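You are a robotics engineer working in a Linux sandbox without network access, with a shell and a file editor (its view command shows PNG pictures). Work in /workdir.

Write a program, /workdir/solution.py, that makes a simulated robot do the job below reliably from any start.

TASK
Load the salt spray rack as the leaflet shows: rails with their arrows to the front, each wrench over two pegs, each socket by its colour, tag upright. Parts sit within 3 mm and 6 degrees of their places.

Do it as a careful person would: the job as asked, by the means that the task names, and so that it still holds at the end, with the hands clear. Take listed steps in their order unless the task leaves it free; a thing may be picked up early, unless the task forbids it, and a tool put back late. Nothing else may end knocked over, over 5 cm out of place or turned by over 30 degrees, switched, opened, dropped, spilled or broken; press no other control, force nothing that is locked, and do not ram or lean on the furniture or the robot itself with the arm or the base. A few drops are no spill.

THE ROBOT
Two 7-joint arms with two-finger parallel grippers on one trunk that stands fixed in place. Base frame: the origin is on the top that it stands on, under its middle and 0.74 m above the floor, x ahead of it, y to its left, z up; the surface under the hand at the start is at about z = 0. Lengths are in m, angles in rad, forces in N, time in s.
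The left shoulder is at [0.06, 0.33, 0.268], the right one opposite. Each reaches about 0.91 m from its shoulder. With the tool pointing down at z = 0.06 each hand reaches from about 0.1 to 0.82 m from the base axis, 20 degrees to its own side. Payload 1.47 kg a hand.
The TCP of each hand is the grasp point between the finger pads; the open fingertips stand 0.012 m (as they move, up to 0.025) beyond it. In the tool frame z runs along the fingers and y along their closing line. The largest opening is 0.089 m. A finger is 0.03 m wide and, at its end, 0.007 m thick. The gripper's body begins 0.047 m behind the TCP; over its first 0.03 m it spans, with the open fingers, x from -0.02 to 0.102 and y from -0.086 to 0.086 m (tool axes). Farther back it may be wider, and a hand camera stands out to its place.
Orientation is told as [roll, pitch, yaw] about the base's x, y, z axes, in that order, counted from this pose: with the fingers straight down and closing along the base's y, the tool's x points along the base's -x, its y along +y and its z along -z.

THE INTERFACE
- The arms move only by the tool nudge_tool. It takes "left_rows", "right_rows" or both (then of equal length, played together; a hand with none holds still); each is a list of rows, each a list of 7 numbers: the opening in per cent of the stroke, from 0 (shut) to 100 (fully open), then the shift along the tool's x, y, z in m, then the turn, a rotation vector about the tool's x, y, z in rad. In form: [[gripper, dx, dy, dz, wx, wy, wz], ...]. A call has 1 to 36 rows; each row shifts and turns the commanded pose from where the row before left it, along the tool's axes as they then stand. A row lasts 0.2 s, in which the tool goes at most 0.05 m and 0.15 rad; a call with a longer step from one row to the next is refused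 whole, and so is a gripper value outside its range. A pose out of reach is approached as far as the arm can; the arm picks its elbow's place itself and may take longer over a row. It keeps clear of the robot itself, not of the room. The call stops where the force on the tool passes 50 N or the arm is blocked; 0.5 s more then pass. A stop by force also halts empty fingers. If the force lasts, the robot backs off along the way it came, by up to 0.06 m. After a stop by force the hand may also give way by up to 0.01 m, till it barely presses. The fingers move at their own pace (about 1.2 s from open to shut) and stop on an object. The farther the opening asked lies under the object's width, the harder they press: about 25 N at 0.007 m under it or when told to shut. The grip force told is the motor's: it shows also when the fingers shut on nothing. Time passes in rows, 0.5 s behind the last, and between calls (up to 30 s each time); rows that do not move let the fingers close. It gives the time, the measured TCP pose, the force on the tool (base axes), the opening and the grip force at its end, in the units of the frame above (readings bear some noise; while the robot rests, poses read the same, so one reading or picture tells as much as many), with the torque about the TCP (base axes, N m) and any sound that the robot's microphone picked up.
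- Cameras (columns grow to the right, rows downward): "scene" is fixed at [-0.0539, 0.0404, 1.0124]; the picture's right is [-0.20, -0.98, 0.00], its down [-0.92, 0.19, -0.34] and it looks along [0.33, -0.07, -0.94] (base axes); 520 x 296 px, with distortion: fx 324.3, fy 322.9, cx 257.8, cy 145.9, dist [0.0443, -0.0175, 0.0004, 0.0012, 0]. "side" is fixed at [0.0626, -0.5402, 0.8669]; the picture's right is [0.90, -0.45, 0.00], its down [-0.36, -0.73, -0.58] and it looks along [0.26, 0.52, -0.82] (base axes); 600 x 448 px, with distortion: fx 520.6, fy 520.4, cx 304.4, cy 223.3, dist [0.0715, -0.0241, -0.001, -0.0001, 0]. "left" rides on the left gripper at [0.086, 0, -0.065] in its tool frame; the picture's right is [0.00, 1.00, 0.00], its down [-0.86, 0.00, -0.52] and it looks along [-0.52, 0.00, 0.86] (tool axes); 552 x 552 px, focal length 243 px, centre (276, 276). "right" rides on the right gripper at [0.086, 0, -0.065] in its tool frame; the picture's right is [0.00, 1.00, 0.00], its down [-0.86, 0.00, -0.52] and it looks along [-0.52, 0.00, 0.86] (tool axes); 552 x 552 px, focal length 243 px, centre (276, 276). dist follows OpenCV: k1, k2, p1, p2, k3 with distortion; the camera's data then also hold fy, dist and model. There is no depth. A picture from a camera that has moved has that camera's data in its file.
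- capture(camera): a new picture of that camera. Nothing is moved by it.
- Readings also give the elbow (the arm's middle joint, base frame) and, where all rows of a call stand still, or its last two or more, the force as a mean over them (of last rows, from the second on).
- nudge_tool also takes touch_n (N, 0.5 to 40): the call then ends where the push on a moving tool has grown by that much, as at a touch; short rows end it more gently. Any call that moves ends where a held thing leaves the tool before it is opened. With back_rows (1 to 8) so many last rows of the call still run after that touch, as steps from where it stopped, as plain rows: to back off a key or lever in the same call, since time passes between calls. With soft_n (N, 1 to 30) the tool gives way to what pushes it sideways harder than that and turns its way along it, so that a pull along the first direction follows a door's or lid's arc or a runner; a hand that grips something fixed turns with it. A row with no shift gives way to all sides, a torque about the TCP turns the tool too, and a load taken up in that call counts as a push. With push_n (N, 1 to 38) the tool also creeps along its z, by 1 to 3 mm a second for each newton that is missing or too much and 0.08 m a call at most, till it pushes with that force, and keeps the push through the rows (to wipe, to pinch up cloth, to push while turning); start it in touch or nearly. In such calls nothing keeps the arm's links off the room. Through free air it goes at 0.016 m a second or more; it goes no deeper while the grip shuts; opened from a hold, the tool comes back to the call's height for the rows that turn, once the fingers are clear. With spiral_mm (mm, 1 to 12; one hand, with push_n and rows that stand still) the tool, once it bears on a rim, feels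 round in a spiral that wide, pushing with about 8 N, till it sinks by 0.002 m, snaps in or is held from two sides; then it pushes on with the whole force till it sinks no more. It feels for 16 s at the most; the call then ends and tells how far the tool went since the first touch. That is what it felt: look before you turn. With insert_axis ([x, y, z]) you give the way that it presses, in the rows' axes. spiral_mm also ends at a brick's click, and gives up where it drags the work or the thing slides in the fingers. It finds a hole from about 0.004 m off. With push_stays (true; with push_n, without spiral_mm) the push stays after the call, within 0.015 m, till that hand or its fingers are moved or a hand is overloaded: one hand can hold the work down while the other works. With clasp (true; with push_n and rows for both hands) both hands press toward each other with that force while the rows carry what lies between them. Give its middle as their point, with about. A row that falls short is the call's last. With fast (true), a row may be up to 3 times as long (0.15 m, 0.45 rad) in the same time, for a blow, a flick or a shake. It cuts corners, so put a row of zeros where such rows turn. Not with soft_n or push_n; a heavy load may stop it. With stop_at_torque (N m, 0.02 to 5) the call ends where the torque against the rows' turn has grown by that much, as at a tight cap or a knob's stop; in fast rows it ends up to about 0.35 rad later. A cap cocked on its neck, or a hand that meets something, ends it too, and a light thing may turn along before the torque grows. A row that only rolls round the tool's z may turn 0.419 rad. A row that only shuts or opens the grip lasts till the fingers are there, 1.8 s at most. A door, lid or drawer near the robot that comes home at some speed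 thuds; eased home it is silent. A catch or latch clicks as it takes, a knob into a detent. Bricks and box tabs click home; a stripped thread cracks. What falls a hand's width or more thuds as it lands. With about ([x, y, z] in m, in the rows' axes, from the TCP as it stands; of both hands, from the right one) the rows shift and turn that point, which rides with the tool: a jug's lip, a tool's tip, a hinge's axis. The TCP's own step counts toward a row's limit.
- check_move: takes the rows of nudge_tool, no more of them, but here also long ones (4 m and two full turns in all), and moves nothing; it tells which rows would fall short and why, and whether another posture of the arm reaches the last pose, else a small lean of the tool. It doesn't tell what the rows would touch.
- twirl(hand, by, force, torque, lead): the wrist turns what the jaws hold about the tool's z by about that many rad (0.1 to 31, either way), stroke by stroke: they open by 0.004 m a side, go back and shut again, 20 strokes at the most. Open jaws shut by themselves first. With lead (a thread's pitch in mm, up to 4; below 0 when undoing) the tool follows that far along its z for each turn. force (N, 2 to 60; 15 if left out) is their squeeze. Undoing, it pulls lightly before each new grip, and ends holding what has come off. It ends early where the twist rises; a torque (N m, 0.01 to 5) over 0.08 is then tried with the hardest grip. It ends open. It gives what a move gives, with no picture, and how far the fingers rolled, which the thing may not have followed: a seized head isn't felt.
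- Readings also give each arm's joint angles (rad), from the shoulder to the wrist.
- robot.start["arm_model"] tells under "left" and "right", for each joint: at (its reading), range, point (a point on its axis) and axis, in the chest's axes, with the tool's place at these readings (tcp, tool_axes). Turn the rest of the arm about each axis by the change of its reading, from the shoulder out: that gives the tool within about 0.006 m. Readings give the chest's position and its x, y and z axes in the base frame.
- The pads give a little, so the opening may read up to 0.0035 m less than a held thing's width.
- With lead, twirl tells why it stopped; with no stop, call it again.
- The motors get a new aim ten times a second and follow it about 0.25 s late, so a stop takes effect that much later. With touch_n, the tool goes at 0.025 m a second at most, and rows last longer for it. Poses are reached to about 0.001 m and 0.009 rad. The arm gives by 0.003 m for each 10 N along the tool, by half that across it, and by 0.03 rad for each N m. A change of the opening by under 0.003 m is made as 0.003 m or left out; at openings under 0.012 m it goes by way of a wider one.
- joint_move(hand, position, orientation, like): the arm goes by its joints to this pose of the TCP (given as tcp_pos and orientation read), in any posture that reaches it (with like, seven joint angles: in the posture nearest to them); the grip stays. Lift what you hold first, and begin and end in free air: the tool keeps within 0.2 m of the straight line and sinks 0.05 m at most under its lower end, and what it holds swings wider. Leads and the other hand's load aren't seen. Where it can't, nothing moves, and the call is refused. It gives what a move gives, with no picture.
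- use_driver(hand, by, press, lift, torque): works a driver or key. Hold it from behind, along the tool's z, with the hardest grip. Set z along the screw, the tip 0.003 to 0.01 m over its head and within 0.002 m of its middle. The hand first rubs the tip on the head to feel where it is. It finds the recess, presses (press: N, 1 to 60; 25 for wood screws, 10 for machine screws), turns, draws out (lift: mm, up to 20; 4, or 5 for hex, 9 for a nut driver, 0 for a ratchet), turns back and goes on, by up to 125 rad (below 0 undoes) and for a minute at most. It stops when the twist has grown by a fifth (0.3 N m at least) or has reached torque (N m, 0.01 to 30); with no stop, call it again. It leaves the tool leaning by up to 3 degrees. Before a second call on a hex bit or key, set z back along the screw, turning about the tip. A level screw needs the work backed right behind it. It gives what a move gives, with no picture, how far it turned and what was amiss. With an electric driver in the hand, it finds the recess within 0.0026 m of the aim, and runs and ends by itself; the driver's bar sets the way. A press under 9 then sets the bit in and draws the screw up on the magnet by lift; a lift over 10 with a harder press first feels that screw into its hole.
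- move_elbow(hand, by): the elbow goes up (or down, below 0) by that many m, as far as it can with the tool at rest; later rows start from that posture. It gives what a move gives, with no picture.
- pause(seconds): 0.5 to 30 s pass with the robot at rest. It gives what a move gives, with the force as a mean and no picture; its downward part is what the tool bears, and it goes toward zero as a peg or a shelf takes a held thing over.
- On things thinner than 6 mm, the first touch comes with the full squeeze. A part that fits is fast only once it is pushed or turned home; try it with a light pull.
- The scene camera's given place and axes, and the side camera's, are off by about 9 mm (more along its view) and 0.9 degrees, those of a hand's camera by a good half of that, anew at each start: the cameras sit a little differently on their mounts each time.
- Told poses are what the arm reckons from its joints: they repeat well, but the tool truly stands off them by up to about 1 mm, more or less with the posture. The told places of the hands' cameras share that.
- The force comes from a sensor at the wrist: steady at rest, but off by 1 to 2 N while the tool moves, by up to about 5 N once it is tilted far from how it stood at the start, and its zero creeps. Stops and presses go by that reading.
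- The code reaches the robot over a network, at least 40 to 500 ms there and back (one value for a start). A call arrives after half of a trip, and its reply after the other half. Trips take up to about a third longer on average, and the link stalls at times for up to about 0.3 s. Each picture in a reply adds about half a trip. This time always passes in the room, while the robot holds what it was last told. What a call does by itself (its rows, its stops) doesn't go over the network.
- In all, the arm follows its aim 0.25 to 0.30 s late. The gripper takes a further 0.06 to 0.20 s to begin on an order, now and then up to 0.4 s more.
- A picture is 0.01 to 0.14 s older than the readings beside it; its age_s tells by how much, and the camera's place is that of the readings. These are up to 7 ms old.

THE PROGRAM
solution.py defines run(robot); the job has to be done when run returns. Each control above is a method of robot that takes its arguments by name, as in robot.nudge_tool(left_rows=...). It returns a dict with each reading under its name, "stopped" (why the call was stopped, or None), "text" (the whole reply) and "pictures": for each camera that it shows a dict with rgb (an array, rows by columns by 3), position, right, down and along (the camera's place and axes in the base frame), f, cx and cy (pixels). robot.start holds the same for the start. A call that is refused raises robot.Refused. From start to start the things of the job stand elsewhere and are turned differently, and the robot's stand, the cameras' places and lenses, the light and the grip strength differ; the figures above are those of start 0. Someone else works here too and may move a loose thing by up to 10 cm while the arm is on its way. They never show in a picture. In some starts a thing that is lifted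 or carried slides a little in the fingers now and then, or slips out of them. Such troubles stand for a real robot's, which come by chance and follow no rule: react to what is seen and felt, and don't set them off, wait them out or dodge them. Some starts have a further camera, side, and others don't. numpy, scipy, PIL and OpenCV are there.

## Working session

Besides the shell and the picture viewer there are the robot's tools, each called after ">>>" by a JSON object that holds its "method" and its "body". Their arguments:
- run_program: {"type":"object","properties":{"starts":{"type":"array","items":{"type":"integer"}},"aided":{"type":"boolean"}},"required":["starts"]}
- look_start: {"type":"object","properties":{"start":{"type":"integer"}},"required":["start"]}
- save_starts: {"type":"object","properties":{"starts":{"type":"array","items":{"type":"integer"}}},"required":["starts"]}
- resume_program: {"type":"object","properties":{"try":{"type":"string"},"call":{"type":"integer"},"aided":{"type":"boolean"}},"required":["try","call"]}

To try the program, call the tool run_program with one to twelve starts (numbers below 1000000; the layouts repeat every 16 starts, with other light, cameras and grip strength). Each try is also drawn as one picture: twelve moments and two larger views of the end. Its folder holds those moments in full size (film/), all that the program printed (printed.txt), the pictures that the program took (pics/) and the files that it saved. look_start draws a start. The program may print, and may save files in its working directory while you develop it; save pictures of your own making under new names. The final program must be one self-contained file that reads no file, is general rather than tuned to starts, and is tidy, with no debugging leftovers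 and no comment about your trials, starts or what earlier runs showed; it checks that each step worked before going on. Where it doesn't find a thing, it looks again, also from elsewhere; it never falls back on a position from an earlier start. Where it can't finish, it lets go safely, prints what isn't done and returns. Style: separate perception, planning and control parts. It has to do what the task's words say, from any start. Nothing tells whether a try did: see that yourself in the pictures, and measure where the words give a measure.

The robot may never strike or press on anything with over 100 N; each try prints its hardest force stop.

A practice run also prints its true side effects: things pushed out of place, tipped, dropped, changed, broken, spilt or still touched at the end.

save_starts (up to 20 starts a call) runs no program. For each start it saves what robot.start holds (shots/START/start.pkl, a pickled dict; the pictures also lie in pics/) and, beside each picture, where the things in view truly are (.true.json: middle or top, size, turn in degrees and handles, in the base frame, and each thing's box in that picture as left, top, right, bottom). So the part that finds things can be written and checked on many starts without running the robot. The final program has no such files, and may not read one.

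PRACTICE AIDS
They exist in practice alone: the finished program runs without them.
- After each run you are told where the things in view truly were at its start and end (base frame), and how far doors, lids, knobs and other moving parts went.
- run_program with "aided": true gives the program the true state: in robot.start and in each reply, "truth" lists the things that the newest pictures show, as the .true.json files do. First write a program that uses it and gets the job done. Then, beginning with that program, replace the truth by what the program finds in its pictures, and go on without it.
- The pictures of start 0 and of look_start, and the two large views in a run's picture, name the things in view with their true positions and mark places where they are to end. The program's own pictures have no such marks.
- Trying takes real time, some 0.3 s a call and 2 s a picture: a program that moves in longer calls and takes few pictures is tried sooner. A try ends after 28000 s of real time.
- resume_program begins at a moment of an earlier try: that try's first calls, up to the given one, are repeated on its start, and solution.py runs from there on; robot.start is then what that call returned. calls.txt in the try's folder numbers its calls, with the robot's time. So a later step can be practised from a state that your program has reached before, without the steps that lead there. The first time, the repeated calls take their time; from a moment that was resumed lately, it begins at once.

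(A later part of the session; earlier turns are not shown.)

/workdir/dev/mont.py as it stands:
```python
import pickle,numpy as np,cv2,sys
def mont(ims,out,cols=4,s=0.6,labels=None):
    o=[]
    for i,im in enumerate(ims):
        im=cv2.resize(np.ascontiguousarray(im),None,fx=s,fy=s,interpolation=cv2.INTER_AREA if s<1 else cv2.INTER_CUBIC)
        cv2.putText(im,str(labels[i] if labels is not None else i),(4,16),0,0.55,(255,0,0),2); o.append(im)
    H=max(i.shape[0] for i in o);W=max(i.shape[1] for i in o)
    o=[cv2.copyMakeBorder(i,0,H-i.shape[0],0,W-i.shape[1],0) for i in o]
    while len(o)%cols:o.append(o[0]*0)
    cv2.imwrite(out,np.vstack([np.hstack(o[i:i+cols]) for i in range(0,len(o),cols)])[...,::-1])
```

```bash
cd /workdir; cat src/40_scene.py src/50_plan.py
```

```text
# ======================================================================================
# Perception 3: the scene
# ======================================================================================

TABLE = np.array([(-0.12, -0.68), (0.8, 0.65)])
ROBOT = Body(robot_shape(), pose())
NOWHERE = pose((0, 0, -10))
FOUND, GONE = 0.36, 0.24                # the credit that shows a thing to be at a place, or not to be there
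RESTING, SEATED, FALLEN = slack_of(4, 0.3, 0.4, 5), slack_of(1.5, 2, 0.5, 2), slack_of(4, 6, 3, 6)
WIDE, NEAR = (10, 6, 4, 2.5, 2), (4, 2.5, 2)


def credit(body, views, blockers=()):
    edges, colours = likeness(body, views, blockers)
    return edges * min(1, colours / 0.6)


def overlap(a, b):
    """Whether two bodies take up the same room."""
    if np.linalg.norm(a.middle - b.middle) > a.shape.radius + b.shape.radius:
        return False
    return any(np.mean(one.shape.clearance(apply(inverse(one.pose), other.skin[::5])) < 0.5 * MM) > 0.4
               for one, other in ((a, b), (b, a)))


def around(point, reach):
    return np.clip([point[:2] - reach, point[:2] + reach], *TABLE)


class Thing(Body):
    """A loose thing where it was last seen. It is lost until found, and once that place shows empty."""

    def __init__(self, kind):
        super().__init__(kind.shape, raised(NOWHERE, kind.stand))
        self.kind, self.lost, self.slack = kind, True, RESTING
        self.mates = []                 # the things that go along with it

    def mates_at(self, place):
        return [Body(mate.shape, place @ inverse(self.pose) @ mate.pose) for mate in self.mates]

    def move(self, place):
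        for mate, body in zip(self.mates, self.mates_at(place)):
            mate.pose = body.pose
        self.pose, self.lost = place, False

    def match(self, place, views, slack, reaches, blockers, axes=None):
        """The credit and the pose of its best fit to the views near that place."""
        body = fit(Body(self.shape, place), views, slack, reaches, blockers, axes, self.mates_at(place))
        return credit(body, views, [*blockers, *self.mates_at(body.pose)]), body.pose

    def read_marks(self, views, blockers):
        """Settles its turn about z, where only its marks tell it."""
        def support(place):
            matches = [Match(Body(self.kind.marks, place), view, 2, blockers) for view in views]
            return sum(match.support() for match in matches if match.size)

        if self.kind.marks and self.pose[2, 2] > 0.9:
            yaws = np.arange(0, self.kind.marks_period - 1e-6, self.kind.period or 2 * DEG)
            self.pose = max((self.pose @ flat_pose(0, 0, 0, yaw) for yaw in yaws), key=support)


class Scene:
    def __init__(self):
        self.rack, self.tag_holder = Thing(RACK), Thing(TAG_HOLDER)
        self.parts = [Thing(step.kind) for step in STEPS]
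        self.furniture = [Thing(kind) for kind in FURNITURE]
        self.of_kind(TAG)[0].mates = [self.tag_holder]

    def of_kind(self, kind):
        return [part for part in self.parts if part.kind is kind]

    def others(self, *left_out):
        things = (self.rack, self.tag_holder, *self.furniture, *self.parts)
        return [ROBOT, *(thing for thing in things if thing.pose[2, 3] > -1 and thing not in left_out)]

    def find_rack(self, views):
        """Finds the rack before the cameras are calibrated, and calibrates them roughly on it."""
        for _, place in Mosaic(views, TABLE, 6 * MM).places(RACK.shape, pose(), RACK.period, 2):
            body = Body(RACK.shape, place)
            calibrate([body], views, (16, 12, 8, 5, 3))
            if credit(body, views) > FOUND:
                return self.rack.move(body.pose)
            for view in views:
                view.camera.correction = pose()

    def search(self, things, views, area=TABLE, fallen=False):
        """Searches the area for lost things: as they are laid out or, if fallen, resting in any way."""
        known = self.others(*things, *(mate for thing in things for mate in thing.mates))
        known = [body for body in known if body is ROBOT or body is self.tag_holder or not body.lost]
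        mosaics = {cell: Mosaic(views, area, cell) for cell in (2.5 * MM, 6 * MM)}
        finds = []
        for kind, thing in {thing.kind: thing for thing in things}.items():
            mosaic = mosaics[6 * MM if kind.shape.radius > 0.11 else 2.5 * MM]
            reaches = np.geomspace(2.8 * mosaic.cell / MM, 2.5, 4)
            ways = [(flat_pose(0, 0, kind.stand), kind.period, RESTING)]
            if fallen and kind.grips:
                ways += [(rest, kind.period if rest[2, 2] ** 2 > 0.99 else 2 * np.pi, FALLEN)
                         for rest in kind.rests((0, 14 * MM, 42 * MM))]
            places = [(score, place, slack) for rest, period, slack in ways
                      for score, place in mosaic.places(kind.shape, rest, period, 8)]
            for _, place, slack in sorted(places, key=lambda entry: -entry[0])[:18]:
                if likeness(Body(kind.shape, place), views, known)[1] > 0.2:
                    finds.append((*thing.match(place, views, slack, reaches, known), kind, slack))
        for score, place, kind, slack in sorted(finds, key=lambda entry: -entry[0]):
            thing = next((thing for thing in things if thing.lost and thing.kind is kind), None)
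            if thing and score > FOUND and not any(overlap(Body(kind.shape, place), other) for other in known):
                thing.move(place)
                thing.slack = slack
                thing.read_marks(views, known)
                known.append(thing)

    def check(self, thing, views, slack=None, least=FOUND):
        """Refines a thing's pose from views that show it, or finds that it is lost."""
        blockers = self.others(thing, *thing.mates)
        for reaches in (NEAR, WIDE):
            score, place = thing.match(thing.pose, views, thing.slack if slack is None else slack, reaches, blockers)
            if score > (0.5 if reaches is NEAR else least):
                return thing.move(place)
        thing.lost = True

    def review(self, part, view):
        """Checks a part, and the loose ones around it that the view shows well. Some may have been moved."""
        self.check(part, [view])
        for other in self.parts:
            if other is not part and not other.lost and other not in self.rack.mates:
                blockers = self.others(other, *other.mates)
                if view.shows(other.skin[::4], blockers).mean() > 0.8 and credit(other, [view], blockers) < GONE:
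                    self.check(other, [view], least=GONE)

    def goal(self, step):
        """Where a step's part belongs. The funnel goes by the tube, which has some play in its ring."""
        goal = self.rack.pose @ step.place
        if step.kind is FUNNEL:
            tube = self.of_kind(TUBE)[0]
            goal[:2, 3] = apply(tube.pose, (0, 0, 68 * MM))[:2]
        return goal

    def sits(self, part, step):
        """Whether the part is in the step's place, well within the 3 mm and 6 degrees allowed."""
        if part.lost or part.kind is not step.kind:
            return False
        error = inverse(self.rack.pose @ step.place) @ part.pose
        twist = part.kind.period and np.abs(wrap(yaw_of(error) - part.kind.turns)).min()
        return (np.linalg.norm(apply(error, part.shape.middle) - part.shape.middle) < 2.7 * MM
                and max(twist, angle_between(error[:3, 2], Z)) < 5 * DEG)

    def steps_left(self):
        """The steps that are not done. The parts of the others now go along with the rack."""
        self.rack.mates = [part for part in self.parts if any(self.sits(part, step) for step in STEPS)]
        return [step for step in STEPS if not any(self.sits(part, step) for part in self.rack.mates)]


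# ======================================================================================
# Planning: arm postures, grasps and routes
# ======================================================================================

HOVER = 0.08                            # the hand looks from this far over a grasp, and arrives there
FAR = 0.04                              # more room than this is of no account


class Reach:
    """What one arm can do. Its twist is the roll of the wrist: 0 with the camera on the far side."""

    def __init__(self, side):
        self.sign = 1 if side == 'left' else -1
        self.shoulder = np.array([0.06, 0.33 * self.sign, 0.268])
        self.barred = []                # poses that the robot has told to be beyond it

    def polar(self, point):
        x, y = point[:2] - self.shoulder[:2]
        return np.hypot(x, y), np.arctan2(y, x)

    def point(self, radius, azimuth, height):
        return np.array([*self.shoulder[:2] + radius * np.array([np.cos(azimuth), np.sin(azimuth)]), height])

    def posture(self, tool):
        """The wrist's azimuth, its twist, and the tool's lean in the axes of its yaw."""
        lean = unit(np.cross(-Z, tool[:3, 2])) * angle_between(-Z, tool[:3, 2])
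        yaw = yaw_of(turn(-lean) @ tool[:3, :3] @ DOWN)
        _, azimuth = self.polar(apply(tool, (0, 0, -0.247)))
        return azimuth, wrap(yaw - azimuth - np.pi), turn((0, 0, -yaw)) @ lean

    def tool(self, position, azimuth, twist, lean=(0, 0, 0)):
        yaw = azimuth + np.pi + twist
        return tool_pose(position, yaw, turn((0, 0, yaw)) @ lean)

    def strain(self, tool):
        """The cost of the posture at that pose, which grows toward the arm's limits."""
        azimuth, twist, _ = self.posture(tool)
        outward = np.array([np.cos(azimuth), np.sin(azimuth), 0])
        wrist = apply(tool, (0, 0, -0.247)) - 0.076 * unit(outward - (outward @ tool[:3, 2]) * tool[:3, 2])
        span = np.linalg.norm(wrist - self.shoulder)
        forearm = np.linspace(self.shoulder, apply(tool, (0, 0, -0.247)), 12)[:, :2]
        margins = np.array([(span - 0.165) / 0.02, (0.632 - span) / 0.04, (2.85 - abs(twist)) / 0.6,
                            (2.3 - abs(azimuth)) / 0.3, ((wrist - self.shoulder) @ outward - 0.09) / 0.04,
                            (np.linalg.norm(forearm - MAST, axis=1).min() - 0.12) / 0.05,
                            (np.linalg.norm(forearm - self.shoulder[:2] * (1, -1), axis=1).min() - 0.19) / 0.08])
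        if margins.min() < 0 or any(distance(tool, other) < 0.02 and angle_of(inverse(tool) @ other) < 0.2
                                    for other in self.barred):
            return np.inf
        return 0.05 * abs(twist) + 2 * (np.clip(1 - margins, 0, 1) ** 2).sum()

    def arc(self, a, b):
        """Poses on the way from a to b: round the shoulder, and twisting within the wrist's range."""
        ends = [np.hstack([*self.polar(tool[:3, 3]), tool[2, 3], *self.posture(tool)]) for tool in (a, b)]
        radius, azimuth, height, wrist_azimuth, twist, *lean = ends[1] - ends[0]
        length = np.linalg.norm([radius, azimuth * max(ends[0][0], ends[1][0]), height])
        count = int(max(length / 0.042, np.hypot(wrist_azimuth + twist, np.linalg.norm(lean)) / 0.135)) + 1
        return [self.tool(self.point(*mix[:3]), mix[3], mix[4], mix[5:]) for mix in np.linspace(*ends, count + 1)[1:]]


def room(cloud, frame, boxes):
    """The least distance from the boxes, set in a frame, to the cloud's points."""
    local = apply(inverse(frame), cloud)
    local = local[((local > boxes.min((0, 1)) - FAR) & (local < boxes.max((0, 1)) + FAR)).all(1)]
    outside = np.maximum(np.maximum(boxes[:, 0] - local[:, None], local[:, None] - boxes[:, 1]), 0)
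    return np.sqrt((outside ** 2).sum(2).min(initial=FAR ** 2))


def lowest(frame, boxes):
    return frame[2, 3] + (boxes * frame[2, :3]).min(1).sum(1).min()


@dataclass(eq=False)
class Grasp:
    tool: np.ndarray                    # in the part's frame
    width: float
    gap: float                          # the opening with which the fingers come and go
    cost: float


@cache
def grasps_of(kind):
    grasps = []
    for grip, sign, pitch in itertools.product(kind.grips, (1, -1), np.arange(0, 360, 15) * DEG):
        y, width = sign * np.array(grip.axis, float), grip.width * MM
        z = turn(y * pitch) @ (X if y[2] else -Z)
        for rank, depth in enumerate(grip.depths):
            tool = pose(np.multiply(grip.middle, MM) + z * (depth * MM - fingertip(width)), np.c_[np.cross(y, z), y, z])
            if room(kind.shape.skin, tool, hand_boxes(width + 6 * MM)) > 2 * MM:
                grasps += [Grasp(tool, width, max(width + spare * MM, 13 * MM), grip.cost + 0.8 * rank + cost)
                           for spare, cost in ((13, 0), (6.5, 0.8))]
    return grasps


@dataclass(eq=False)
class Move:
    """A part picked up and put down by one arm."""
    reach: Reach
    part: Thing
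    grasp: Grasp
    goal: np.ndarray
    cost: float
    final: bool = True                  # or is it only set down, to be taken anew?

    @property
    def pick(self):
        return self.part.pose @ self.grasp.tool

    @property
    def place(self):
        return self.goal @ self.grasp.tool


class Planner:
    """Plans for the scene as it stands, but for the part that is to be moved."""

    def __init__(self, scene, part=None):
        self.part, self.rack = part, scene.rack
        self.cloud = np.vstack([body.skin for body in scene.others(part)])
        self.costs = {}

    def cost(self, reach, tool, grasp):
        """The cost of coming down to that pose with the fingers open, and of closing them there."""
        key = (reach.sign, grasp.gap, *(tool[:3].ravel() * 4000 + 0.37).astype(int))
        if key not in self.costs:
            cost = reach.strain(tool) + reach.strain(raised(tool, HOVER))
            boxes = np.vstack([hand_boxes(grasp.gap), finger_boxes(grasp.width)[:2]])
            for height, wanted in ((0, 9 * MM), (HOVER / 2, 15 * MM), (HOVER, 20 * MM)):
                if cost < np.inf:
                    spare = min(room(self.cloud, raised(tool, height), boxes), lowest(tool, boxes) + height)
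                    cost += 5 * max(0, 1 - spare / wanted) ** 2 if spare > 1.1 * MM else np.inf
            self.costs[key] = cost
        return self.costs[key]

    def best_move(self, start, goals, hands):
        """The cheapest move from a start to one of the (pose, cost) goals, by one of the (reach, pose, cost) hands."""
        def leaning(tool):
            return 3 * angle_between(tool[:3, 2], -Z) ** 2 + 10 * tool[2, 1] ** 2 if tool[2, 2] < -0.45 else np.inf

        best, limit = None, np.inf
        grasps = [(grasp.cost + leaning(start @ grasp.tool), grasp) for grasp in grasps_of(self.part.kind)]
        for (own, grasp), (reach, now, extra) in itertools.product(sorted(grasps, key=lambda pair: pair[0]), hands):
            if own + extra >= limit:
                continue
            pick = start @ grasp.tool
            so_far = own + extra + self.cost(reach, pick, grasp) + 0.25 * angle_of(inverse(now) @ pick) ** 0.5
            for goal, cost in goals if so_far < limit else ():
                place = goal @ grasp.tool
                cost += so_far + leaning(place) + 0.1 * angle_of(inverse(pick) @ place)
                if cost < limit and (cost := cost + self.cost(reach, place, grasp)) < limit:
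                    best, limit = Move(reach, self.part, grasp, goal, cost), cost
        return best

    def free_spots(self, count):
        """Places on the table, near the rack and the robot, with much room around them."""
        spots = np.array(list(itertools.product(np.arange(0.15, 0.5, 0.025), np.arange(-0.35, 0.5, 0.025))))
        spare = KDTree(self.cloud[:, :2]).query(spots)[0] - self.part.shape.radius
        worth = np.minimum(spare, 0.06) - 0.06 * np.linalg.norm(spots - self.rack.pose[:2, 3], axis=1)
        chosen = []
        for index in np.argsort(-worth):
            if spare[index] > 0.015 and all(np.linalg.norm(spots[index] - other) > 0.15 for other in chosen):
                chosen.append(spots[index])
        return chosen[:count]

    def plan(self, goal, hands):
        """The part's move to its goal or, if there is none, to a spot from where it can be taken on."""
        kind = self.part.kind
        goals = [(goal @ flat_pose(0, 0, 0, yaw), 0.7 * bool(kind.marks and np.cos(2 * np.pi * yaw / kind.marks_period) < 0.99))
                 for yaw in kind.turns]
        if move := self.best_move(self.part.pose, goals, hands):
            return move
        stops = [flat_pose(*spot, 0, yaw) @ rest for spot in self.free_spots(3) for rest in kind.rests([0])
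                 for yaw in np.arange(8) * np.pi / 4]
        for _ in range(2):
            goals = [(stop, onward.cost) for stop in stops if (onward := self.best_move(stop, goals, hands))]
            if move := self.best_move(self.part.pose, goals, hands):
                move.final = False
                return move

    def route(self, reach, start, end, gap, held=None):
        """Poses from start to end that keep the hand, and the part that it holds, well clear of things."""
        def cost_of(tool):
            spare = room(self.cloud, tool, hand_boxes(gap))
            if held is not None:
                corners = self.part.shape.corners
                spare = min(spare, room(self.cloud, tool @ held, np.array([(corners.min(0), corners.max(0))])))
            return min(0.02 * reach.strain(tool), 10) + 0.02 + (1 - spare / FAR) ** 2 + 30 * (spare < 5 * MM)

        best, limit = None, np.inf
        for height, detour in itertools.product((0, 0.14, 0.17, 0.21, 0.26, 0.32), (False, True)):
            stations = [raised(tool, max(0, height - tool[2, 3])) for tool in (start, end)]
            if detour:
                azimuth = np.mean([reach.polar(tool[:3, 3])[1] for tool in stations])
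                middle = reach.point(0.33, azimuth, max(tool[2, 3] for tool in stations))
                stations[1:1] = [reach.tool(middle, azimuth, *reach.posture(tool)[1:]) for tool in stations]
            path = [stations[0], *(tool for a, b in zip(stations, stations[1:]) for tool in reach.arc(a, b))]
            cost = 3 * height + detour
            for tool in path:
                cost += cost_of(tool) if cost < limit else 0
            if cost < limit:
                best, limit = [*path, end], cost
        return best

    def vantage(self, reach, spot, height, twist):
        """A pose from where the hand's camera looks down on the spot, as near to the wish as is safe."""
        radius, azimuth = reach.polar(spot)
        for rise, back in itertools.product((0, 0.05, 0.1, 0.16), (0, 0.05, 0.1, -0.05)):
            tool = reach.tool(reach.point(np.clip(radius, 0.29, 0.6) - back, azimuth, height + rise), azimuth, twist)
            tool = shifted(tool, -0.035 * tool[:3, 0])
            if reach.strain(tool) < 2.5 and room(self.cloud, tool, hand_boxes(STROKE)) > 0.03:
                return tool
```

```bash
cd /workdir; cat src/60_arm.py src/70_job.py; cat dev/debug_tail.py
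```

```text
# ======================================================================================
# Control 1: one arm
# ======================================================================================

class Trouble(Exception):
    """Something has not worked out; the step is to be tried anew."""


class Arm:
    def __init__(self, robot, side):
        self.robot, self.side, self.reach, self.camera = robot, side, Reach(side), Camera()
        self.opening = STROKE           # as asked; it is 0 while the hand holds a part
        self.read(robot.start)

    def read(self, reply):
        """Takes the readings from a reply, and gives the reason why its call was stopped, if any."""
        position, orientation, self.gap, self.force, self.joints = (
            np.array(reply[f'{self.side}_{name}'])
            for name in ('tcp_pos', 'orientation', 'finger_gap', 'wrist_force', 'joint angles'))
        self.tool = pose(position, Rotation.from_euler('xyz', orientation).as_matrix() @ DOWN)
        return reply.get('stopped')

    def row(self, here, there):
        step = inverse(here) @ there
        return [float(value) for value in (100 * min(self.opening / STROKE, 1), *step[:3, 3], *rotvec(step))]

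    def try_path(self, path, stride=0.045, **guards):
        """Moves the tool through the poses, and gives the reason if it was stopped on the way."""
        stations = [self.tool]
        for there in path:
            here = stations[-1]
            count = int(max(distance(here, there) / stride, angle_of(inverse(here) @ there) / 0.14)) + 1
            stations += [between(here, there, (k + 1) / count) for k in range(count)]
        stations += [stations[-1]] * 2
        rows = [self.row(here, there) for here, there in zip(stations, stations[1:])]
        for first in range(0, len(rows), 36):
            if stopped := self.read(self.robot.nudge_tool(**{f'{self.side}_rows': rows[first:first + 36]}, **guards)):
                return stopped

    def follow(self, path, stride=0.045, **guards):
        if stopped := self.try_path(path, stride, **guards):
            raise Trouble(f'the {self.side} hand was stopped: {stopped}')

    def settle_at(self, tool):
        """Goes to a pose nearby, and takes out what the motors leave of the way."""
        for _ in range(3):
            self.follow([tool], 0.015)
            if distance(self.tool, tool) < 0.3 * MM and angle_of(inverse(self.tool) @ tool) < 0.17 * DEG:
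                break

    def open_to(self, opening):
        self.opening = opening
        self.read(self.robot.nudge_tool(**{f'{self.side}_rows': [self.row(self.tool, self.tool)]}))

    def can_follow(self, path):
        stations = [self.tool, *path[::len(path) // 30 + 1], path[-1]]
        try:
            reply = self.robot.check_move(**{f'{self.side}_rows': [*map(self.row, stations, stations[1:])]})
        except self.robot.Refused:
            return True
        return 'fall short' not in reply['text']

    @property
    def askew(self):
        """Whether the elbow has wandered far out of the upright plane through shoulder and hand."""
        return abs(self.joints[2]) > 0.9 or abs(self.joints[4]) > 0.9

    def straighten(self, position, twist):
        """Goes through free air to a pose with the tool upright, and puts the elbow up in its plane."""
        _, azimuth = self.reach.polar(position)
        like = [-self.reach.sign * azimuth, -0.4, 0, 2.1, 0, 1.45, self.reach.sign * twist]
        try:
            self.read(self.robot.joint_move(hand=self.side, position=[*map(float, position)], like=[*map(float, like)],
                                            orientation=[0, 0, float(wrap(azimuth + np.pi + twist))]))
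        except self.robot.Refused:
            self.follow(self.reach.arc(self.tool, self.reach.tool(position, azimuth, twist)))

    def look(self):
        picture = self.robot.capture(camera=self.side)['pictures'][self.side]
        return View(picture, self.camera, self.tool, self.gap)


# ======================================================================================
# Control 2: the job
# ======================================================================================

# Where each hand waits (x, y, z, twist), and from where it surveys the table (x, y, yaw in degrees).
PARKS = {'left': (0.30, 0.54, 0.35, -2.2), 'right': (0.32, -0.52, 0.36, 2.2)}
SURVEYS = {'left': ((0.36, -0.12, 15), (0.42, 0.16, 45), (0.38, 0.32, 90), (0.32, 0.40, 180), (0.28, 0.08, 180),
                    (0.13, 0.08, 150)),
           'right': ((0.38, -0.36, -80), (0.32, -0.28, 180))}
IN_HAND = np.array([3 * MM, 0.3 * MM, 3 * MM, 0.5 * DEG, 6 * DEG, 0.5 * DEG])   # slack along the tool's axes
TRIES = 8


class Job:
    def __init__(self, robot):
        self.arms = [Arm(robot, 'left'), Arm(robot, 'right')]
        self.arm = self.arms[0]         # the one at work; the other one is parked
        self.scene = Scene()
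        self.held = None                # the move under way, once its part is in the hand

    # ---- getting about

    def travel(self, tool, planner=None, held=None):
        planner = planner or Planner(self.scene)
        self.arm.follow(planner.route(self.arm.reach, self.arm.tool, tool, max(self.arm.gap, self.arm.opening), held))

    def park(self):
        *position, twist = PARKS[self.arm.side]
        self.travel(self.arm.reach.tool(position, self.arm.reach.polar(position)[1], twist))

    def use(self, arm):
        if arm is not self.arm:
            self.park()
            self.arm = arm

    def straighten(self):
        reach = self.arm.reach
        azimuth, twist, _ = reach.posture(self.arm.tool)
        azimuth, twist = reach.sign * np.clip(reach.sign * azimuth, -0.9, 0.3), np.clip(twist, -2, 2)
        position = reach.point(0.36, azimuth, 0.35)
        self.travel(reach.tool(position, azimuth, twist))
        self.arm.straighten(position, twist)

    # ---- looking

    def look_at(self, spot, heights, twists):
        views, planner = [], Planner(self.scene)
        for height, twist in zip(heights, twists):
            if (tool := planner.vantage(self.arm.reach, spot, height, twist)) is not None:
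                self.travel(tool, planner)
                views.append(self.arm.look())
        return views

    def survey(self, arm, shift=(0, 0)):
        self.use(arm)
        arm.opening, views = STROKE, []
        for x, y, yaw in SURVEYS[arm.side]:
            self.travel(tool_pose((x + shift[0], y + shift[1], 0.31), yaw * DEG))
            views.append(arm.look())
        return views

    def begin(self):
        """Raises both hands, calibrates their cameras on the rack and finds all things."""
        left, right = self.arms
        for arm in (right, left):
            radius, azimuth = arm.reach.polar(arm.tool[:3, 3])
            arm.follow([pose(arm.reach.point(min(radius, 0.42), azimuth, 0.36), arm.tool)])
        right.straighten(np.array(PARKS['right'][:3]), PARKS['right'][3])
        left.straighten(np.array([0.36, 0.1, 0.36]), -2.2)
        scene = self.scene
        for shift in ((0, 0), (0.03, -0.03), (0, 0.04)):
            views = self.survey(left, shift)
            scene.find_rack(views)
            if scene.rack.lost:
                continue
            views += self.look_at(scene.rack.middle, (0.15, 0.19, 0.15), (1.75, 0, -1.9))
            views += self.survey(right, shift)
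            views += self.look_at(scene.rack.middle, (0.15, 0.19, 0.15), (-1.9, 0, 1.75))
            calibrate([scene.rack], views, (12, 8, 5, 3, 2, 2))
            if all(credit(scene.rack, [view]) > FOUND for view in views if view.shows(scene.rack.skin).mean() > 0.5):
                scene.search(scene.furniture, views)
                scene.search(scene.parts, views)
                return
        raise Trouble('the rack was not found')

    def find(self, thing):
        """Searches for a lost thing: around its last place first, and then all over the table."""
        def lost():
            return [other for other in (self.scene.rack, *self.scene.parts) if other.lost]

        if thing.pose[2, 3] > -1:
            spot = thing.middle
            if self.arm.reach.polar(spot)[0] > 0.62:
                self.use(min(self.arms, key=lambda arm: arm.reach.polar(spot)[0]))
            self.arm.opening = STROKE
            twist = np.clip(self.arm.reach.posture(self.arm.tool)[1], -1.9, 1.9)
            views = self.look_at(spot, (0.19, 0.19, 0.19), np.linspace(1, -1, 3) * np.copysign(1.9, twist))
            if views:
                self.scene.search(lost(), views, around(spot, 0.22), fallen=True)
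        if thing.lost:
            views = [view for arm in sorted(self.arms, key=lambda arm: arm is not self.arm) for view in self.survey(arm)]
            self.scene.search(lost(), views, fallen=True)
        if thing.lost:
            raise Trouble(f'the {thing.kind.name} was not found')

    # ---- one part

    def plan(self, step, parts):
        hands = [(arm.reach, arm.tool, 0.4 * (arm is not self.arm)) for arm in self.arms]
        moves = [move for part in parts if (move := Planner(self.scene, part).plan(self.scene.goal(step), hands))]
        if not moves:
            raise Trouble(f'no way was found to take the {step.name} to its place')
        return min(moves, key=lambda move: move.cost + 10 * (not move.final))

    def feasible(self, move, planner):
        """Asks the robot whether its arm can go the whole way. If not, the pose in question is barred."""
        arm, grasp = self.arm, move.grasp
        pick, place = raised(move.pick, HOVER), raised(move.place, HOVER)
        for second_go in (False, True):
            if second_go or (arm.askew and distance(arm.tool, pick) > 0.02):
                self.straighten()
            there = [*planner.route(arm.reach, arm.tool, pick, grasp.gap), move.pick, move.pick]
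            onward = [*planner.route(arm.reach, pick, place, grasp.width, inverse(grasp.tool)), move.place]
            if arm.can_follow(there + onward):
                return True
        arm.reach.barred.append(move.place if arm.can_follow(there) else move.pick)
        return False

    def approach(self, step):
        """Brings a hand over one of the step's parts, and gives the move as planned on a look from there."""
        scene, looked = self.scene, False
        for _ in range(10):
            parts = [part for part in scene.of_kind(step.kind) if part not in scene.rack.mates]
            for thing in (scene.rack, *parts):
                if thing.lost:
                    self.find(thing)
                    return None
            move = self.plan(step, [move.part] if looked else parts)
            hover = raised(move.pick, HOVER)
            if looked and distance(self.arm.tool, hover) < 0.012 and angle_of(inverse(hover) @ self.arm.tool) < 0.3:
                return move
            self.use(next(arm for arm in self.arms if arm.reach is move.reach))
            planner = Planner(scene)
            if looked := self.feasible(move, Planner(scene, move.part)):
                self.arm.opening = move.grasp.gap
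                self.travel(hover, planner)
                view = self.arm.look()
                scene.review(move.part, view)
                if not move.part.lost:
                    move.part.read_marks([view], scene.others(move.part))
        raise Trouble(f'the {step.name} could not be approached')

    def pick(self, move):
        """Takes the part, and gives its pose in the tool's frame."""
        arm, part = self.arm, move.part
        if abs(arm.opening - move.grasp.gap) > MM:
            arm.open_to(move.grasp.gap)
        arm.follow([raised(move.pick, HOVER * 0.9), raised(move.pick, 4 * MM)], 0.005, touch_n=6)
        arm.follow([move.pick], 0.002, touch_n=6)
        arm.open_to(0)
        if not -4 * MM < arm.gap - move.grasp.width < 2.5 * MM or arm.gap < 1.2 * MM:
            arm.open_to(min(max(move.grasp.gap, arm.gap + 8 * MM), STROKE))
            part.lost = True
            raise Trouble(f'the fingers did not close on the {part.kind.name}')
        self.held, part.mates = move, []
        place = shifted(part.pose, arm.tool[:3, 1] * (arm.tool[:3, 1] @ (arm.tool[:3, 3] - move.pick[:3, 3])))
        score, place = part.match(place, [arm.look()], part.slack / 2, NEAR, self.scene.others(part))
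        return inverse(arm.tool) @ place

    def in_hand(self, part, view, held):
        """The part's pose in the tool's frame, as the view shows it: it may have slid in the fingers."""
        tool = self.arm.tool
        score, place = part.match(tool @ held, [view], IN_HAND, WIDE, (), tool)
        if score < GONE:
            raise Trouble(f'the {part.kind.name} is not seen in the hand')
        part.pose = place
        return inverse(tool) @ place

    def put(self, move, step, held):
        arm, part, scene = self.arm, move.part, self.scene
        turned = inverse(scene.goal(step)) @ move.goal
        depth = step.depth if move.final else 0
        self.travel(raised(move.goal @ inverse(held), HOVER), Planner(scene, part), held)
        for _ in range(8):
            view = arm.look()
            held = self.in_hand(part, view, held)
            if move.final:
                scene.check(scene.rack, [view], slack_of(3, 0.3, 0.7, 2))
                if scene.rack.lost:
                    raise Trouble('the rack is not in its place')
                move.goal = scene.goal(step) @ turned
            ready = raised(move.goal, depth + 5 * MM)
            error = apply(part.pose, part.shape.corners) - apply(ready, part.shape.corners)
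            if np.abs(error[:, :2]).max() > 0.7 * MM or np.abs(error[:, 2]).max() > 2 * MM:
                above = raised(ready, max(0, part.pose[2, 3] - ready[2, 3])) @ inverse(held)
                if distance(above, arm.tool) > 4 * MM:
                    arm.follow([above], 0.015)
                arm.settle_at(ready @ inverse(held))
                continue
            seat = move.goal @ inverse(held)
            arm.try_path([raised(seat, depth + 3 * MM), raised(seat, -0.7 * MM)], 0.0015, touch_n=5)
            if arm.gap < 1.2 * MM:
                raise Trouble(f'the {part.kind.name} has left the hand')
            if arm.tool[2, 3] - seat[2, 3] < 3 * MM:
                part.pose = move.goal
                return
            arm.follow([raised(seat, depth + 9 * MM)], 0.005)
        raise Trouble(f'the {step.name} did not go onto its place')

    def let_go(self, move):
        """Opens the hand, lifts it and checks where the part has stayed."""
        arm, part, scene = self.arm, move.part, self.scene
        arm.open_to(move.grasp.gap)
        self.held = None
        arm.follow([raised(arm.tool, 0.03)], 0.008)
        arm.opening = STROKE
        arm.follow([raised(arm.tool, HOVER - 0.03)], 0.025)
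        view = arm.look()
        if move.final:
            scene.rack.mates.append(part)
            scene.check(scene.rack, [view], slack_of(3, 0.3, 0.7, 2))
        scene.check(part, [view], SEATED)
        part.slack = RESTING

    def recover(self):
        """Lets go of what the hand may hold, where that is safe, and lifts the hand clear."""
        arm, move = self.arm, self.held
        if move:
            move.part.pose, move.part.lost, self.held = arm.tool @ inverse(move.grasp.tool), True, None
            arm.open_to(move.grasp.gap)
        arm.try_path([raised(arm.tool, max(0.01, 0.14 - arm.tool[2, 3]))], 0.015)

    def do(self, step):
        if move := self.approach(step):
            held = self.pick(move)
            self.arm.follow([raised(self.arm.tool, 0.02)], 0.007)
            self.arm.follow([raised(self.arm.tool, HOVER - 0.02)], 0.025)
            self.put(move, step, held)
            self.let_go(move)

    def inspect(self):
        """Looks the loaded rack over from three sides."""
        scene = self.scene
        views = self.look_at(scene.rack.middle, (0.2, 0.2, 0.2), (1.9, 0, -1.9))
        scene.check(scene.rack, views)
        for part in scene.parts:
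            scene.check(part, views, SEATED)

    def load(self):
        tries, inspected = dict.fromkeys(STEPS, 0), False
        while (steps := self.scene.steps_left()) or not inspected:
            try:
                if steps:
                    step, inspected = steps[0], False
                    tries[step] += 1
                    if tries[step] > TRIES:
                        return
                    self.do(step)
                else:
                    inspected = True
                    self.inspect()
            except Trouble as trouble:
                print(f'Trying again: {trouble}.')
                self.recover()


def run(robot):
    job = Job(robot)
    try:
        job.begin()
        job.load()
        job.park()
    except (Trouble, robot.Refused) as trouble:
        print(f'Stopped: {trouble}.')
        job.recover()
    steps = job.scene.steps_left()
    print('Not done: ' + ', '.join(step.name for step in steps) if steps else 'The rack is loaded.')


# ---------------- DEBUG TAIL ----------------
import pickle as _pickle, time as _time, traceback as _tb, builtins as _bi
np.set_printoptions(precision=2, suppress=True, linewidth=200)
_LOG = []; _REC = []; _STATE = {'t': 0.0, 'truth': {}, 'n': 0}
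def _log(*a):
    line = '[%d %.1f] ' % (_STATE['n'], _STATE['t']) + ' '.join(str(x) for x in a); _LOG.append(line)
    if _STATE.get('echo'): _bi.print(line)
def print(*a):
    _log('PRINT', *a); _bi.print('[%d]' % _STATE['n'], *[str(x)[:150] for x in a])
def _v6(T): return np.r_[T[:3, 3] / MM, rotvec(T) / DEG].round(2)
def _d6(a, b, c=(0, 0, 0)): return np.r_[(apply(b, c) - apply(a, c)) / MM, rotvec(b[:3, :3] @ a[:3, :3].T) / DEG].round(2)
class _Robot:
    def __init__(s, r): s.r, s.start, s.Refused = r, r.start, r.Refused; _REC.append(('start', {}, s.strip(r.start)))
    def strip(s, rep):
        rep = dict(rep); rep['pictures'] = {k: {a: b for a, b in v.items() if a != 'rgb'} for k, v in (rep.get('pictures') or {}).items()}; return rep
    def __getattr__(s, name):
        def call(**kw):
            _STATE['n'] += 1
            try: rep = getattr(s.r, name)(**kw)
            except s.Refused as e:
                _log('REFUSED', name, e); _REC.append((name, kw, str(e))); raise
            _REC.append((name, kw, s.strip(rep))); _STATE['t'] = rep.get('time_s', _STATE['t'])
            if rep.get('stopped'): _log('STOPPED', name, rep['stopped'], [(k, rep[k]) for k in rep if 'wrist_' in k and (k.split('_')[0] + '_rows') in kw])
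            if name == 'check_move' and 'fall short' in rep['text']: _log('CHECK', rep['text'][:400])
            return rep
        return call
def _wrap(cls, name, after=None, before=None):
    f = getattr(cls, name)
    def g(*a, **k):
        b = before(*a, **k) if before else None
        r = f(*a, **k)
        if after: after(r, b, *a, **k)
        return r
    setattr(cls, name, g)
_wrap(Thing, 'match', lambda r, b, s, place, views, slack, reaches, bl, axes=None: len(views) == 1 and _STATE.get('quiet') != 1 and _log('   match', s.kind.name, '%.2f' % r[0], len(reaches), _d6(place, r[1], s.shape.middle) if axes is None else ('tool', _d6(inverse(axes) @ place, inverse(axes) @ r[1], s.shape.middle))))
def _q(v):
    _STATE['quiet'] = v
_wrap(Scene, 'search', lambda r, b, s, things, *a, **k: (_q(0), _log('search', [(t.kind.name, 'LOST' if t.lost else _v6(t.pose).round().tolist()) for t in things])), lambda *a, **k: _q(1))
_wrap(Job, 'plan', lambda m, b, s, step, parts: _log('plan', step.name, m.reach.sign, 'final' if m.final else 'RELAY', 'cost %.2f gap %.0f' % (m.cost, m.grasp.gap / MM), 'lean %.0f/%.0f' % tuple(angle_between(x[:3, 2], -Z) / DEG for x in (m.pick, m.place)), 'tw %.1f/%.1f' % tuple(m.reach.posture(x)[1] for x in (m.pick, m.place)), m.pick[:3, 3].round(3).tolist()))
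_wrap(Job, 'pick', lambda h, b, s, m: _log('picked', m.part.kind.name, 'gap %.1f/%.1f' % (s.arm.gap / MM, m.grasp.width / MM), 'held-plan', _d6(inverse(m.grasp.tool), h, m.part.shape.middle), 'F', s.arm.force, 'q', s.arm.joints))
_wrap(Arm, 'try_path', lambda r, b, s, path, stride=0.045, **g: (stride < 0.016 or r or distance(s.tool, path[-1]) > 0.003) and _log('   path', s.side, g or '', 'err', _d6(path[-1], s.tool), 'F', s.force, 'gap %.1f' % (s.gap / MM)))
_wrap(Arm, 'straighten', lambda r, b, s, *a: _log('straighten', s.side, b, s.joints), lambda s, *a: s.joints)
def _off(s, part):
    return min((_d6(pose(), inverse(s.scene.rack.pose @ st.place) @ part.pose, part.shape.middle) for st in STEPS if st.kind is part.kind), key=lambda d: np.linalg.norm(d[:3]))
_wrap(Job, 'let_go', lambda r, b, s, m: _log('let go', m.part.kind.name, 'LOST' if m.part.lost else _off(s, m.part)))
_wrap(Job, 'inspect', lambda r, b, s: [_log('inspect', p.kind.name, 'LOST' if p.lost else _off(s, p)) for p in s.scene.parts])
_wrap(Job, 'begin', lambda r, b, s: _log('begin', [_v6(a.camera.correction) for a in s.arms], _v6(s.scene.rack.pose)))
_run = run
def run(robot):
    t0 = _time.process_time()
    try: _run(_Robot(robot))
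    except Exception:
        _log(_tb.format_exc()); _bi.print(_tb.format_exc()[-700:])
    finally:
        _log('cpu %.0f' % (_time.process_time() - t0))
        if not _STATE.get('replay'):
            open('log.txt', 'w').write('\n'.join(_LOG) + '\n'); _pickle.dump(_REC, open('rec.pkl', 'wb'))
```

```bash
cd /workdir; cat dev/lib.py dev/pl.py; ls runs/012_start0 runs/012_start0/film; ls runs/012_start0/pics | head -20
```

```text
import sys,pickle,glob,time,os; sys.path.insert(0,'/workdir/dev')
for _f in sorted(glob.glob('/workdir/src/*.py')): exec(compile(open(_f).read(),_f,'exec'))
from mont import mont
np.set_printoptions(precision=3,suppress=True,linewidth=170)
SURVEYS=sorted(glob.glob('/workdir/runs/01[01]_*/V.pkl'),key=lambda f:int(f.split('start')[1].split('/')[0])%16)
def truth_of(V):
    T={}
    for p in V:
        for t in p['truth'] or []: T[(t['name'],tuple(t['centre']))]=t
    return list(T.values())
def true_pose(t):
    z=0
    if 'wrench' in t['name'] and 'ring' in t['name']: z=0.0165
    if t['name']=='batch tag': z=0.006
    return flat_pose(*t['centre'][:2],z,t['yaw']*DEG)
def load(f):
    V=pickle.load(open(f,'rb')); cams={'left':Camera(),'right':Camera()}
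    views=[View(p,cams[p['side']],p['tool'],p['gap']) for p in V]
    for v,p in zip(views,V): v.rgb=p['rgb']; v.tag=p['tag']; v.side=p['side']
    return views,cams,truth_of(V)
def overlay(view,bodies,z=2,box=None,blockers=None,mask=False):
    im=np.clip(view.rgb if hasattr(view,'rgb') else view.image,0,255).astype('u1').copy()
    if mask: im[view.free==0]=im[view.free==0]//2+(0,0,100)
    im=cv2.resize(im,None,fx=z,fy=z,interpolation=cv2.INTER_CUBIC); U=[]
    for b in bodies:
        m=Match(b,view,2,[o for o in (blockers if blockers is not None else bodies) if o is not b])
        if not m.size: continue
        uv=(view.project(m.points)+.5)*z-.5; U.append(uv)
        s=(m.strength*np.exp(-0.5*(m.offsets/0.9)**2)).max(1)
        for u,g in zip(uv,s): cv2.circle(im,(int(u[0]*16),int(u[1]*16)),12,(0,255,0) if g>0.4 else (255,0,255),-1,cv2.LINE_AA,4)
    if box=='auto' and U:
        U=np.vstack(U); a=np.maximum(U.min(0)-25,0).astype(int); b=(U.max(0)+25).astype(int); return im[a[1]:b[1],a[0]:b[0]]
    if box is not None and box!='auto': return im[box[1]*z:box[3]*z,box[0]*z:box[2]*z]
    return im
def v6(T): return np.r_[T[:3,3]/MM,rotvec(T)/DEG].round(2)
def loadcal(f):
    views,cams,T=load(f); c,b=pickle.load(open('/workdir/dev/cal.pkl','rb'))[f]
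    for k in cams: cams[k].correction=c[k]
    for v in views: v.mask_hand()
    return views,cams,T,b
from lib import *
def scene_of(i):
    S=Scene()
    for th,p in zip([S.rack,S.tag_holder]+S.furniture+S.parts,pickle.load(open('/workdir/dev/scene%d.pkl'%i,'rb'))): th.pose=p; th.lost=False
    return S
if __name__=='__main__':
  for i in map(int,sys.argv[1:]):
    S=scene_of(i); R=[Reach('left'),Reach('right')]; now=[tool_pose((.3,.52,.33),np.pi/2),tool_pose((.32,-.52,.36),-np.pi/2)]; act=1; out=[]; t=time.time()
    while left:=S.steps_left():
        step=left[0]; hands=[(R[k],now[k],1.0*(k!=act)) for k in (0,1)]
        ms=[(m,P) for p in S.of_kind(step.kind) if p not in S.rack.mates for P in [Planner(S,p)] if (m:=P.plan(S.goal(step),hands))]
        if not ms: out.append('NO PLAN '+step.name); break
        m,P=min(ms,key=lambda e:e[0].cost); act=R.index(m.reach)
        r1=P.route(m.reach,now[act],raised(m.pick,HOVER),m.grasp.gap); r2=P.route(m.reach,raised(m.pick,HOVER),raised(m.place,HOVER),m.grasp.width,inverse(m.grasp.tool))
        mr=min(room(P.cloud,x,hand_boxes(m.grasp.gap)) for x in r1+r2); st=max(m.reach.strain(x) for x in r1+r2)
        out.append('%s%s %s c%.1f l%.0f g%.0f r%.0f/%.0f tw%.1f/%.1f h%.2f/%.2f %.0f %.1f'%(step.name[:2]+step.name.split()[-1][0],'' if m.final else ' RELAY','LR'[act],m.cost,angle_between(m.pick[:3,2],-Z)/DEG,(m.grasp.gap-m.grasp.width)/MM,
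           *[room(P.cloud,x,hand_boxes(m.grasp.gap))/MM for x in (m.pick,m.place)],m.reach.posture(m.pick)[1],m.reach.posture(m.place)[1],max(x[2,3] for x in r1[2:]),max(x[2,3] for x in r2),mr/MM,st)) 
        if not(m.cost>3 or mr<0.02 or st>2.5 or angle_between(m.pick[:3,2],-Z)>.1 or not m.final): out.pop()
        now[act]=raised(m.place,HOVER); m.part.mates=[]; m.part.pose=m.goal
    print(i,'%.0fs'%(time.time()-t),'\n    '.join(out),flush=True)
runs/012_start0:
calls.txt
film
film.png
log.txt
pics
printed.txt
rec.pkl
solution.py

runs/012_start0/film:
00_0s.png
01_31s.png
02_69s.png
03_122s.png
04_161s.png
05_211s.png
06_307s.png
07_381s.png
08_477s.png
09_593s.png
10_838s.png
11_959s.png
000_left.json
000_left.png
000_right.json
000_right.png
000_scene.json
000_scene.png
000_side.json
000_side.png
007_left.json
007_left.png
010_left.json
010_left.png
012_left.json
012_left.png
015_left.json
015_left.png
017_left.json
017_left.png
020_left.json
020_left.png
```

```bash
cd /workdir; grep -n "plan tag" runs/012_start0/log.txt | head -3; n=$(grep -n "plan tag" runs/012_start0/log.txt | head -1 | cut -d: -f1); sed -n "$n,\$p" runs/012_start0/log.txt | cut -c1-190 | head -50
```

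```text
312:[326 692.8] plan tag 1 final cost 0.62 gap 17 lean 0/0 tw -1.2/0.9 [0.4, 0.287, 0.053]
314:[329 699.5] plan tag 1 final cost 0.37 gap 17 lean 0/0 tw -1.2/0.9 [0.4, 0.287, 0.052]
[326 692.8] plan tag 1 final cost 0.62 gap 17 lean 0/0 tw -1.2/0.9 [0.4, 0.287, 0.053]
[329 699.5]    match tag 0.71 3 [ 0.37  0.21 -0.26  0.2  -0.15  0.24]
[329 699.5] plan tag 1 final cost 0.37 gap 17 lean 0/0 tw -1.2/0.9 [0.4, 0.287, 0.052]
[330 704.6]    path left {'touch_n': 6} err [ 0.76  0.58  0.15 -0.24 -0.27 -0.24] F [-0.4  0.3  0.1] gap 17.2
[331 706.5]    path left {'touch_n': 6} err [-0.14  0.58 -1.05  0.24  0.18 -0.24] F [-0.2  0.1 -0.3] gap 17.2
[333 708.2]    match tag 0.48 3 [-0.06  0.07 -0.    0.   -0.01 -0.02]
[333 708.2] picked tag gap 3.9/4.0 held-plan [ 0.6   0.04 -1.06  0.02  0.28 -0.22] F [-0.2  0.3 -0.1] q [ 0.48 -0.06 -0.36  2.7  -0.06  0.49 -1.19]
[334 710.6]    path left  err [ 0.  -0.5  1.1  0.   0.   0. ] F [-0.3  0.4  0. ] gap 3.9
[337 716.3]    match tag 0.61 5 ('tool', array([-0.1 , -0.  , -2.28,  0.28,  2.33, -0.07]))
[337 716.3]    match rack 0.75 3 [-0.51 -0.42 -0.02  0.15  0.07  0.13]
[338 719.3]    path left  err [-0.27 -0.07 -0.72 -0.16 -0.16  0.03] F [-0.1  0.4 -0.3] gap 3.9
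[339 720.8]    path left  err [ 0.03 -0.27  0.68 -0.04  0.36  0.03] F [ 0.   0.3 -0.1] gap 3.9
[340 722.3]    path left  err [-0.07  0.73 -0.62  0.36 -0.21  0.01] F [ 0.   0.3 -0.1] gap 3.9
[341 722.3]    match tag 0.63 5 ('tool', array([ 2.39,  0.18,  0.05,  0.17,  2.9 , -0.07]))
[341 722.3]    match rack 0.67 3 [ 0.38  0.27  0.57  0.06  0.03 -0.05]
[342 724.6]    path left  err [ 0.1  -0.83  0.16 -0.1  -0.05  0.06] F [-0.3  0.4 -0.1] gap 3.9
[343 726.2]    path left  err [ 0.2   0.17 -0.14 -0.1  -0.05  0.06] F [-0.3  0.4 -0.4] gap 3.9
[344 726.2]    match tag 0.64 5 ('tool', array([ 1.1 ,  0.07,  3.78, -0.13, -0.45,  0.34]))
[344 726.2]    match rack 0.68 3 [ 0.1  -0.28  0.36  0.02  0.18 -0.02]
[345 728.4]    path left  err [-0.52  0.36  0.29  0.17  0.05 -0.29] F [-0.2  0.5 -0.1] gap 3.9
[346 730.0]    path left  err [0.68 0.26 0.09 0.17 0.05 0.22] F [ 0.1  0.3 -0.3] gap 3.9
[347 731.5]    path left  err [-0.72 -0.24 -0.01 -0.29  0.22  0.27] F [-0.2  0.2 -0.2] gap 3.9
[348 732.9]    path left  err [ 0.38 -0.84  0.09  0.11 -0.41 -0.29] F [-0.1  0.4 -0.2] gap 3.9
[349 732.9]    match tag 0.69 5 ('tool', array([ 1.02, -0.47,  1.57,  0.44,  4.07, -0.06]))
[349 732.9]    match rack 0.67 3 [-0.22  0.44 -0.36 -0.02 -0.13 -0.03]
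[350 735.2]    path left  err [-0.47  0.21  0.01 -0.32  0.18 -0.15] F [-0.2  0.1 -0.2] gap 3.9
[351 736.7]    path left  err [ 0.43  0.01 -0.09  0.19  0.06  0.34] F [ 0.1  0.3 -0.1] gap 3.9
[352 738.1]    path left  err [ 0.43  0.01 -0.09  0.13  0.06 -0.16] F [-0.3  0.4 -0.2] gap 3.9
[353 738.1]    match tag 0.70 5 ('tool', array([ 1.05,  0.11,  3.44, -0.5 ,  1.73,  0.7 ]))
[353 738.1]    match rack 0.69 3 [ 0.22 -0.49 -0.29 -0.   -0.2   0.13]
[354 740.4]    path left  err [-0.7   0.88  0.32 -0.13 -0.22 -0.14] F [-0.3  0.4 -0.2] gap 3.9
[355 741.9]    path left  err [ 0.3  -0.62 -0.58 -0.03  0.19 -0.16] F [ 0.   0.4 -0.5] gap 3.9
[356 743.4]    path left  err [ 0.2  -0.52  0.02  0.09  0.19  0.34] F [-0.2  0.6 -0.4] gap 3.9
[357 743.4]    match tag 0.51 5 ('tool', array([ 3.15,  0.01,  0.61,  1.01, -2.21,  0.14]))
[357 743.4]    match rack 0.69 3 [-0.18  0.3  -0.05 -0.02 -0.08 -0.08]
[358 745.6]    path left  err [ 0.15  0.67  0.36 -0.1  -0.22  0.05] F [-0.3  0.2 -0.3] gap 3.9
[359 747.2]    path left  err [-0.25 -0.43 -0.24 -0.1  -0.22  0.05] F [-0.2  0.2 -0.1] gap 3.9
[360 748.6]    path left  err [ 0.15  0.37 -0.14 -0.05  0.3  -0.42] F [-0.2  0.4  0. ] gap 3.9
[361 750.1]    path left  err [-0.45  0.27 -0.14  0.36 -0.32  0.1 ] F [-0.2  0.3  0.1] gap 3.9
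[362 750.1]    match tag 0.38 5 ('tool', array([ 4.22,  0.18,  1.77, -0.38, -6.43,  0.14]))
[362 750.1]    match rack 0.66 3 [ 0.2   0.15 -0.08  0.04  0.08 -0.02]
[363 752.4]    path left  err [ 0.24 -0.4  -0.03 -0.1   0.46  0.03] F [-0.2  0.2 -0.2] gap 3.9
[364 754.0]    path left  err [-0.16 -0.1   0.47 -0.14 -0.06  0.03] F [-0.2  0.1 -0.1] gap 3.9
[365 755.4]    path left  err [-0.16 -0.1   0.47 -0.14 -0.06  0.03] F [-0.2  0.2  0. ] gap 3.9
[366 756.9]    path left  err [ 0.24  0.7  -0.73  0.32 -0.16  0.01] F [ 0.   0.3 -0.1] gap 3.9
[367 756.9]    match tag 0.23 5 ('tool', array([ 0.53,  0.6 ,  0.86, -0.75,  2.97,  0.44]))
[367 756.9] PRINT Trying again: the tag is not seen in the hand.
[369 760.9]    path left  err [-0.3 -0.5  0.2  0.   0.   0. ] F [ 0.   0.1 -0.1] gap 16.8
[375 775.6] search [('tag', [350.0, -31.0, 16.0, 2.0, -127.0, -126.0])]
[375 775.6] PRINT Trying again: no way was found to take the tag to its place.
```

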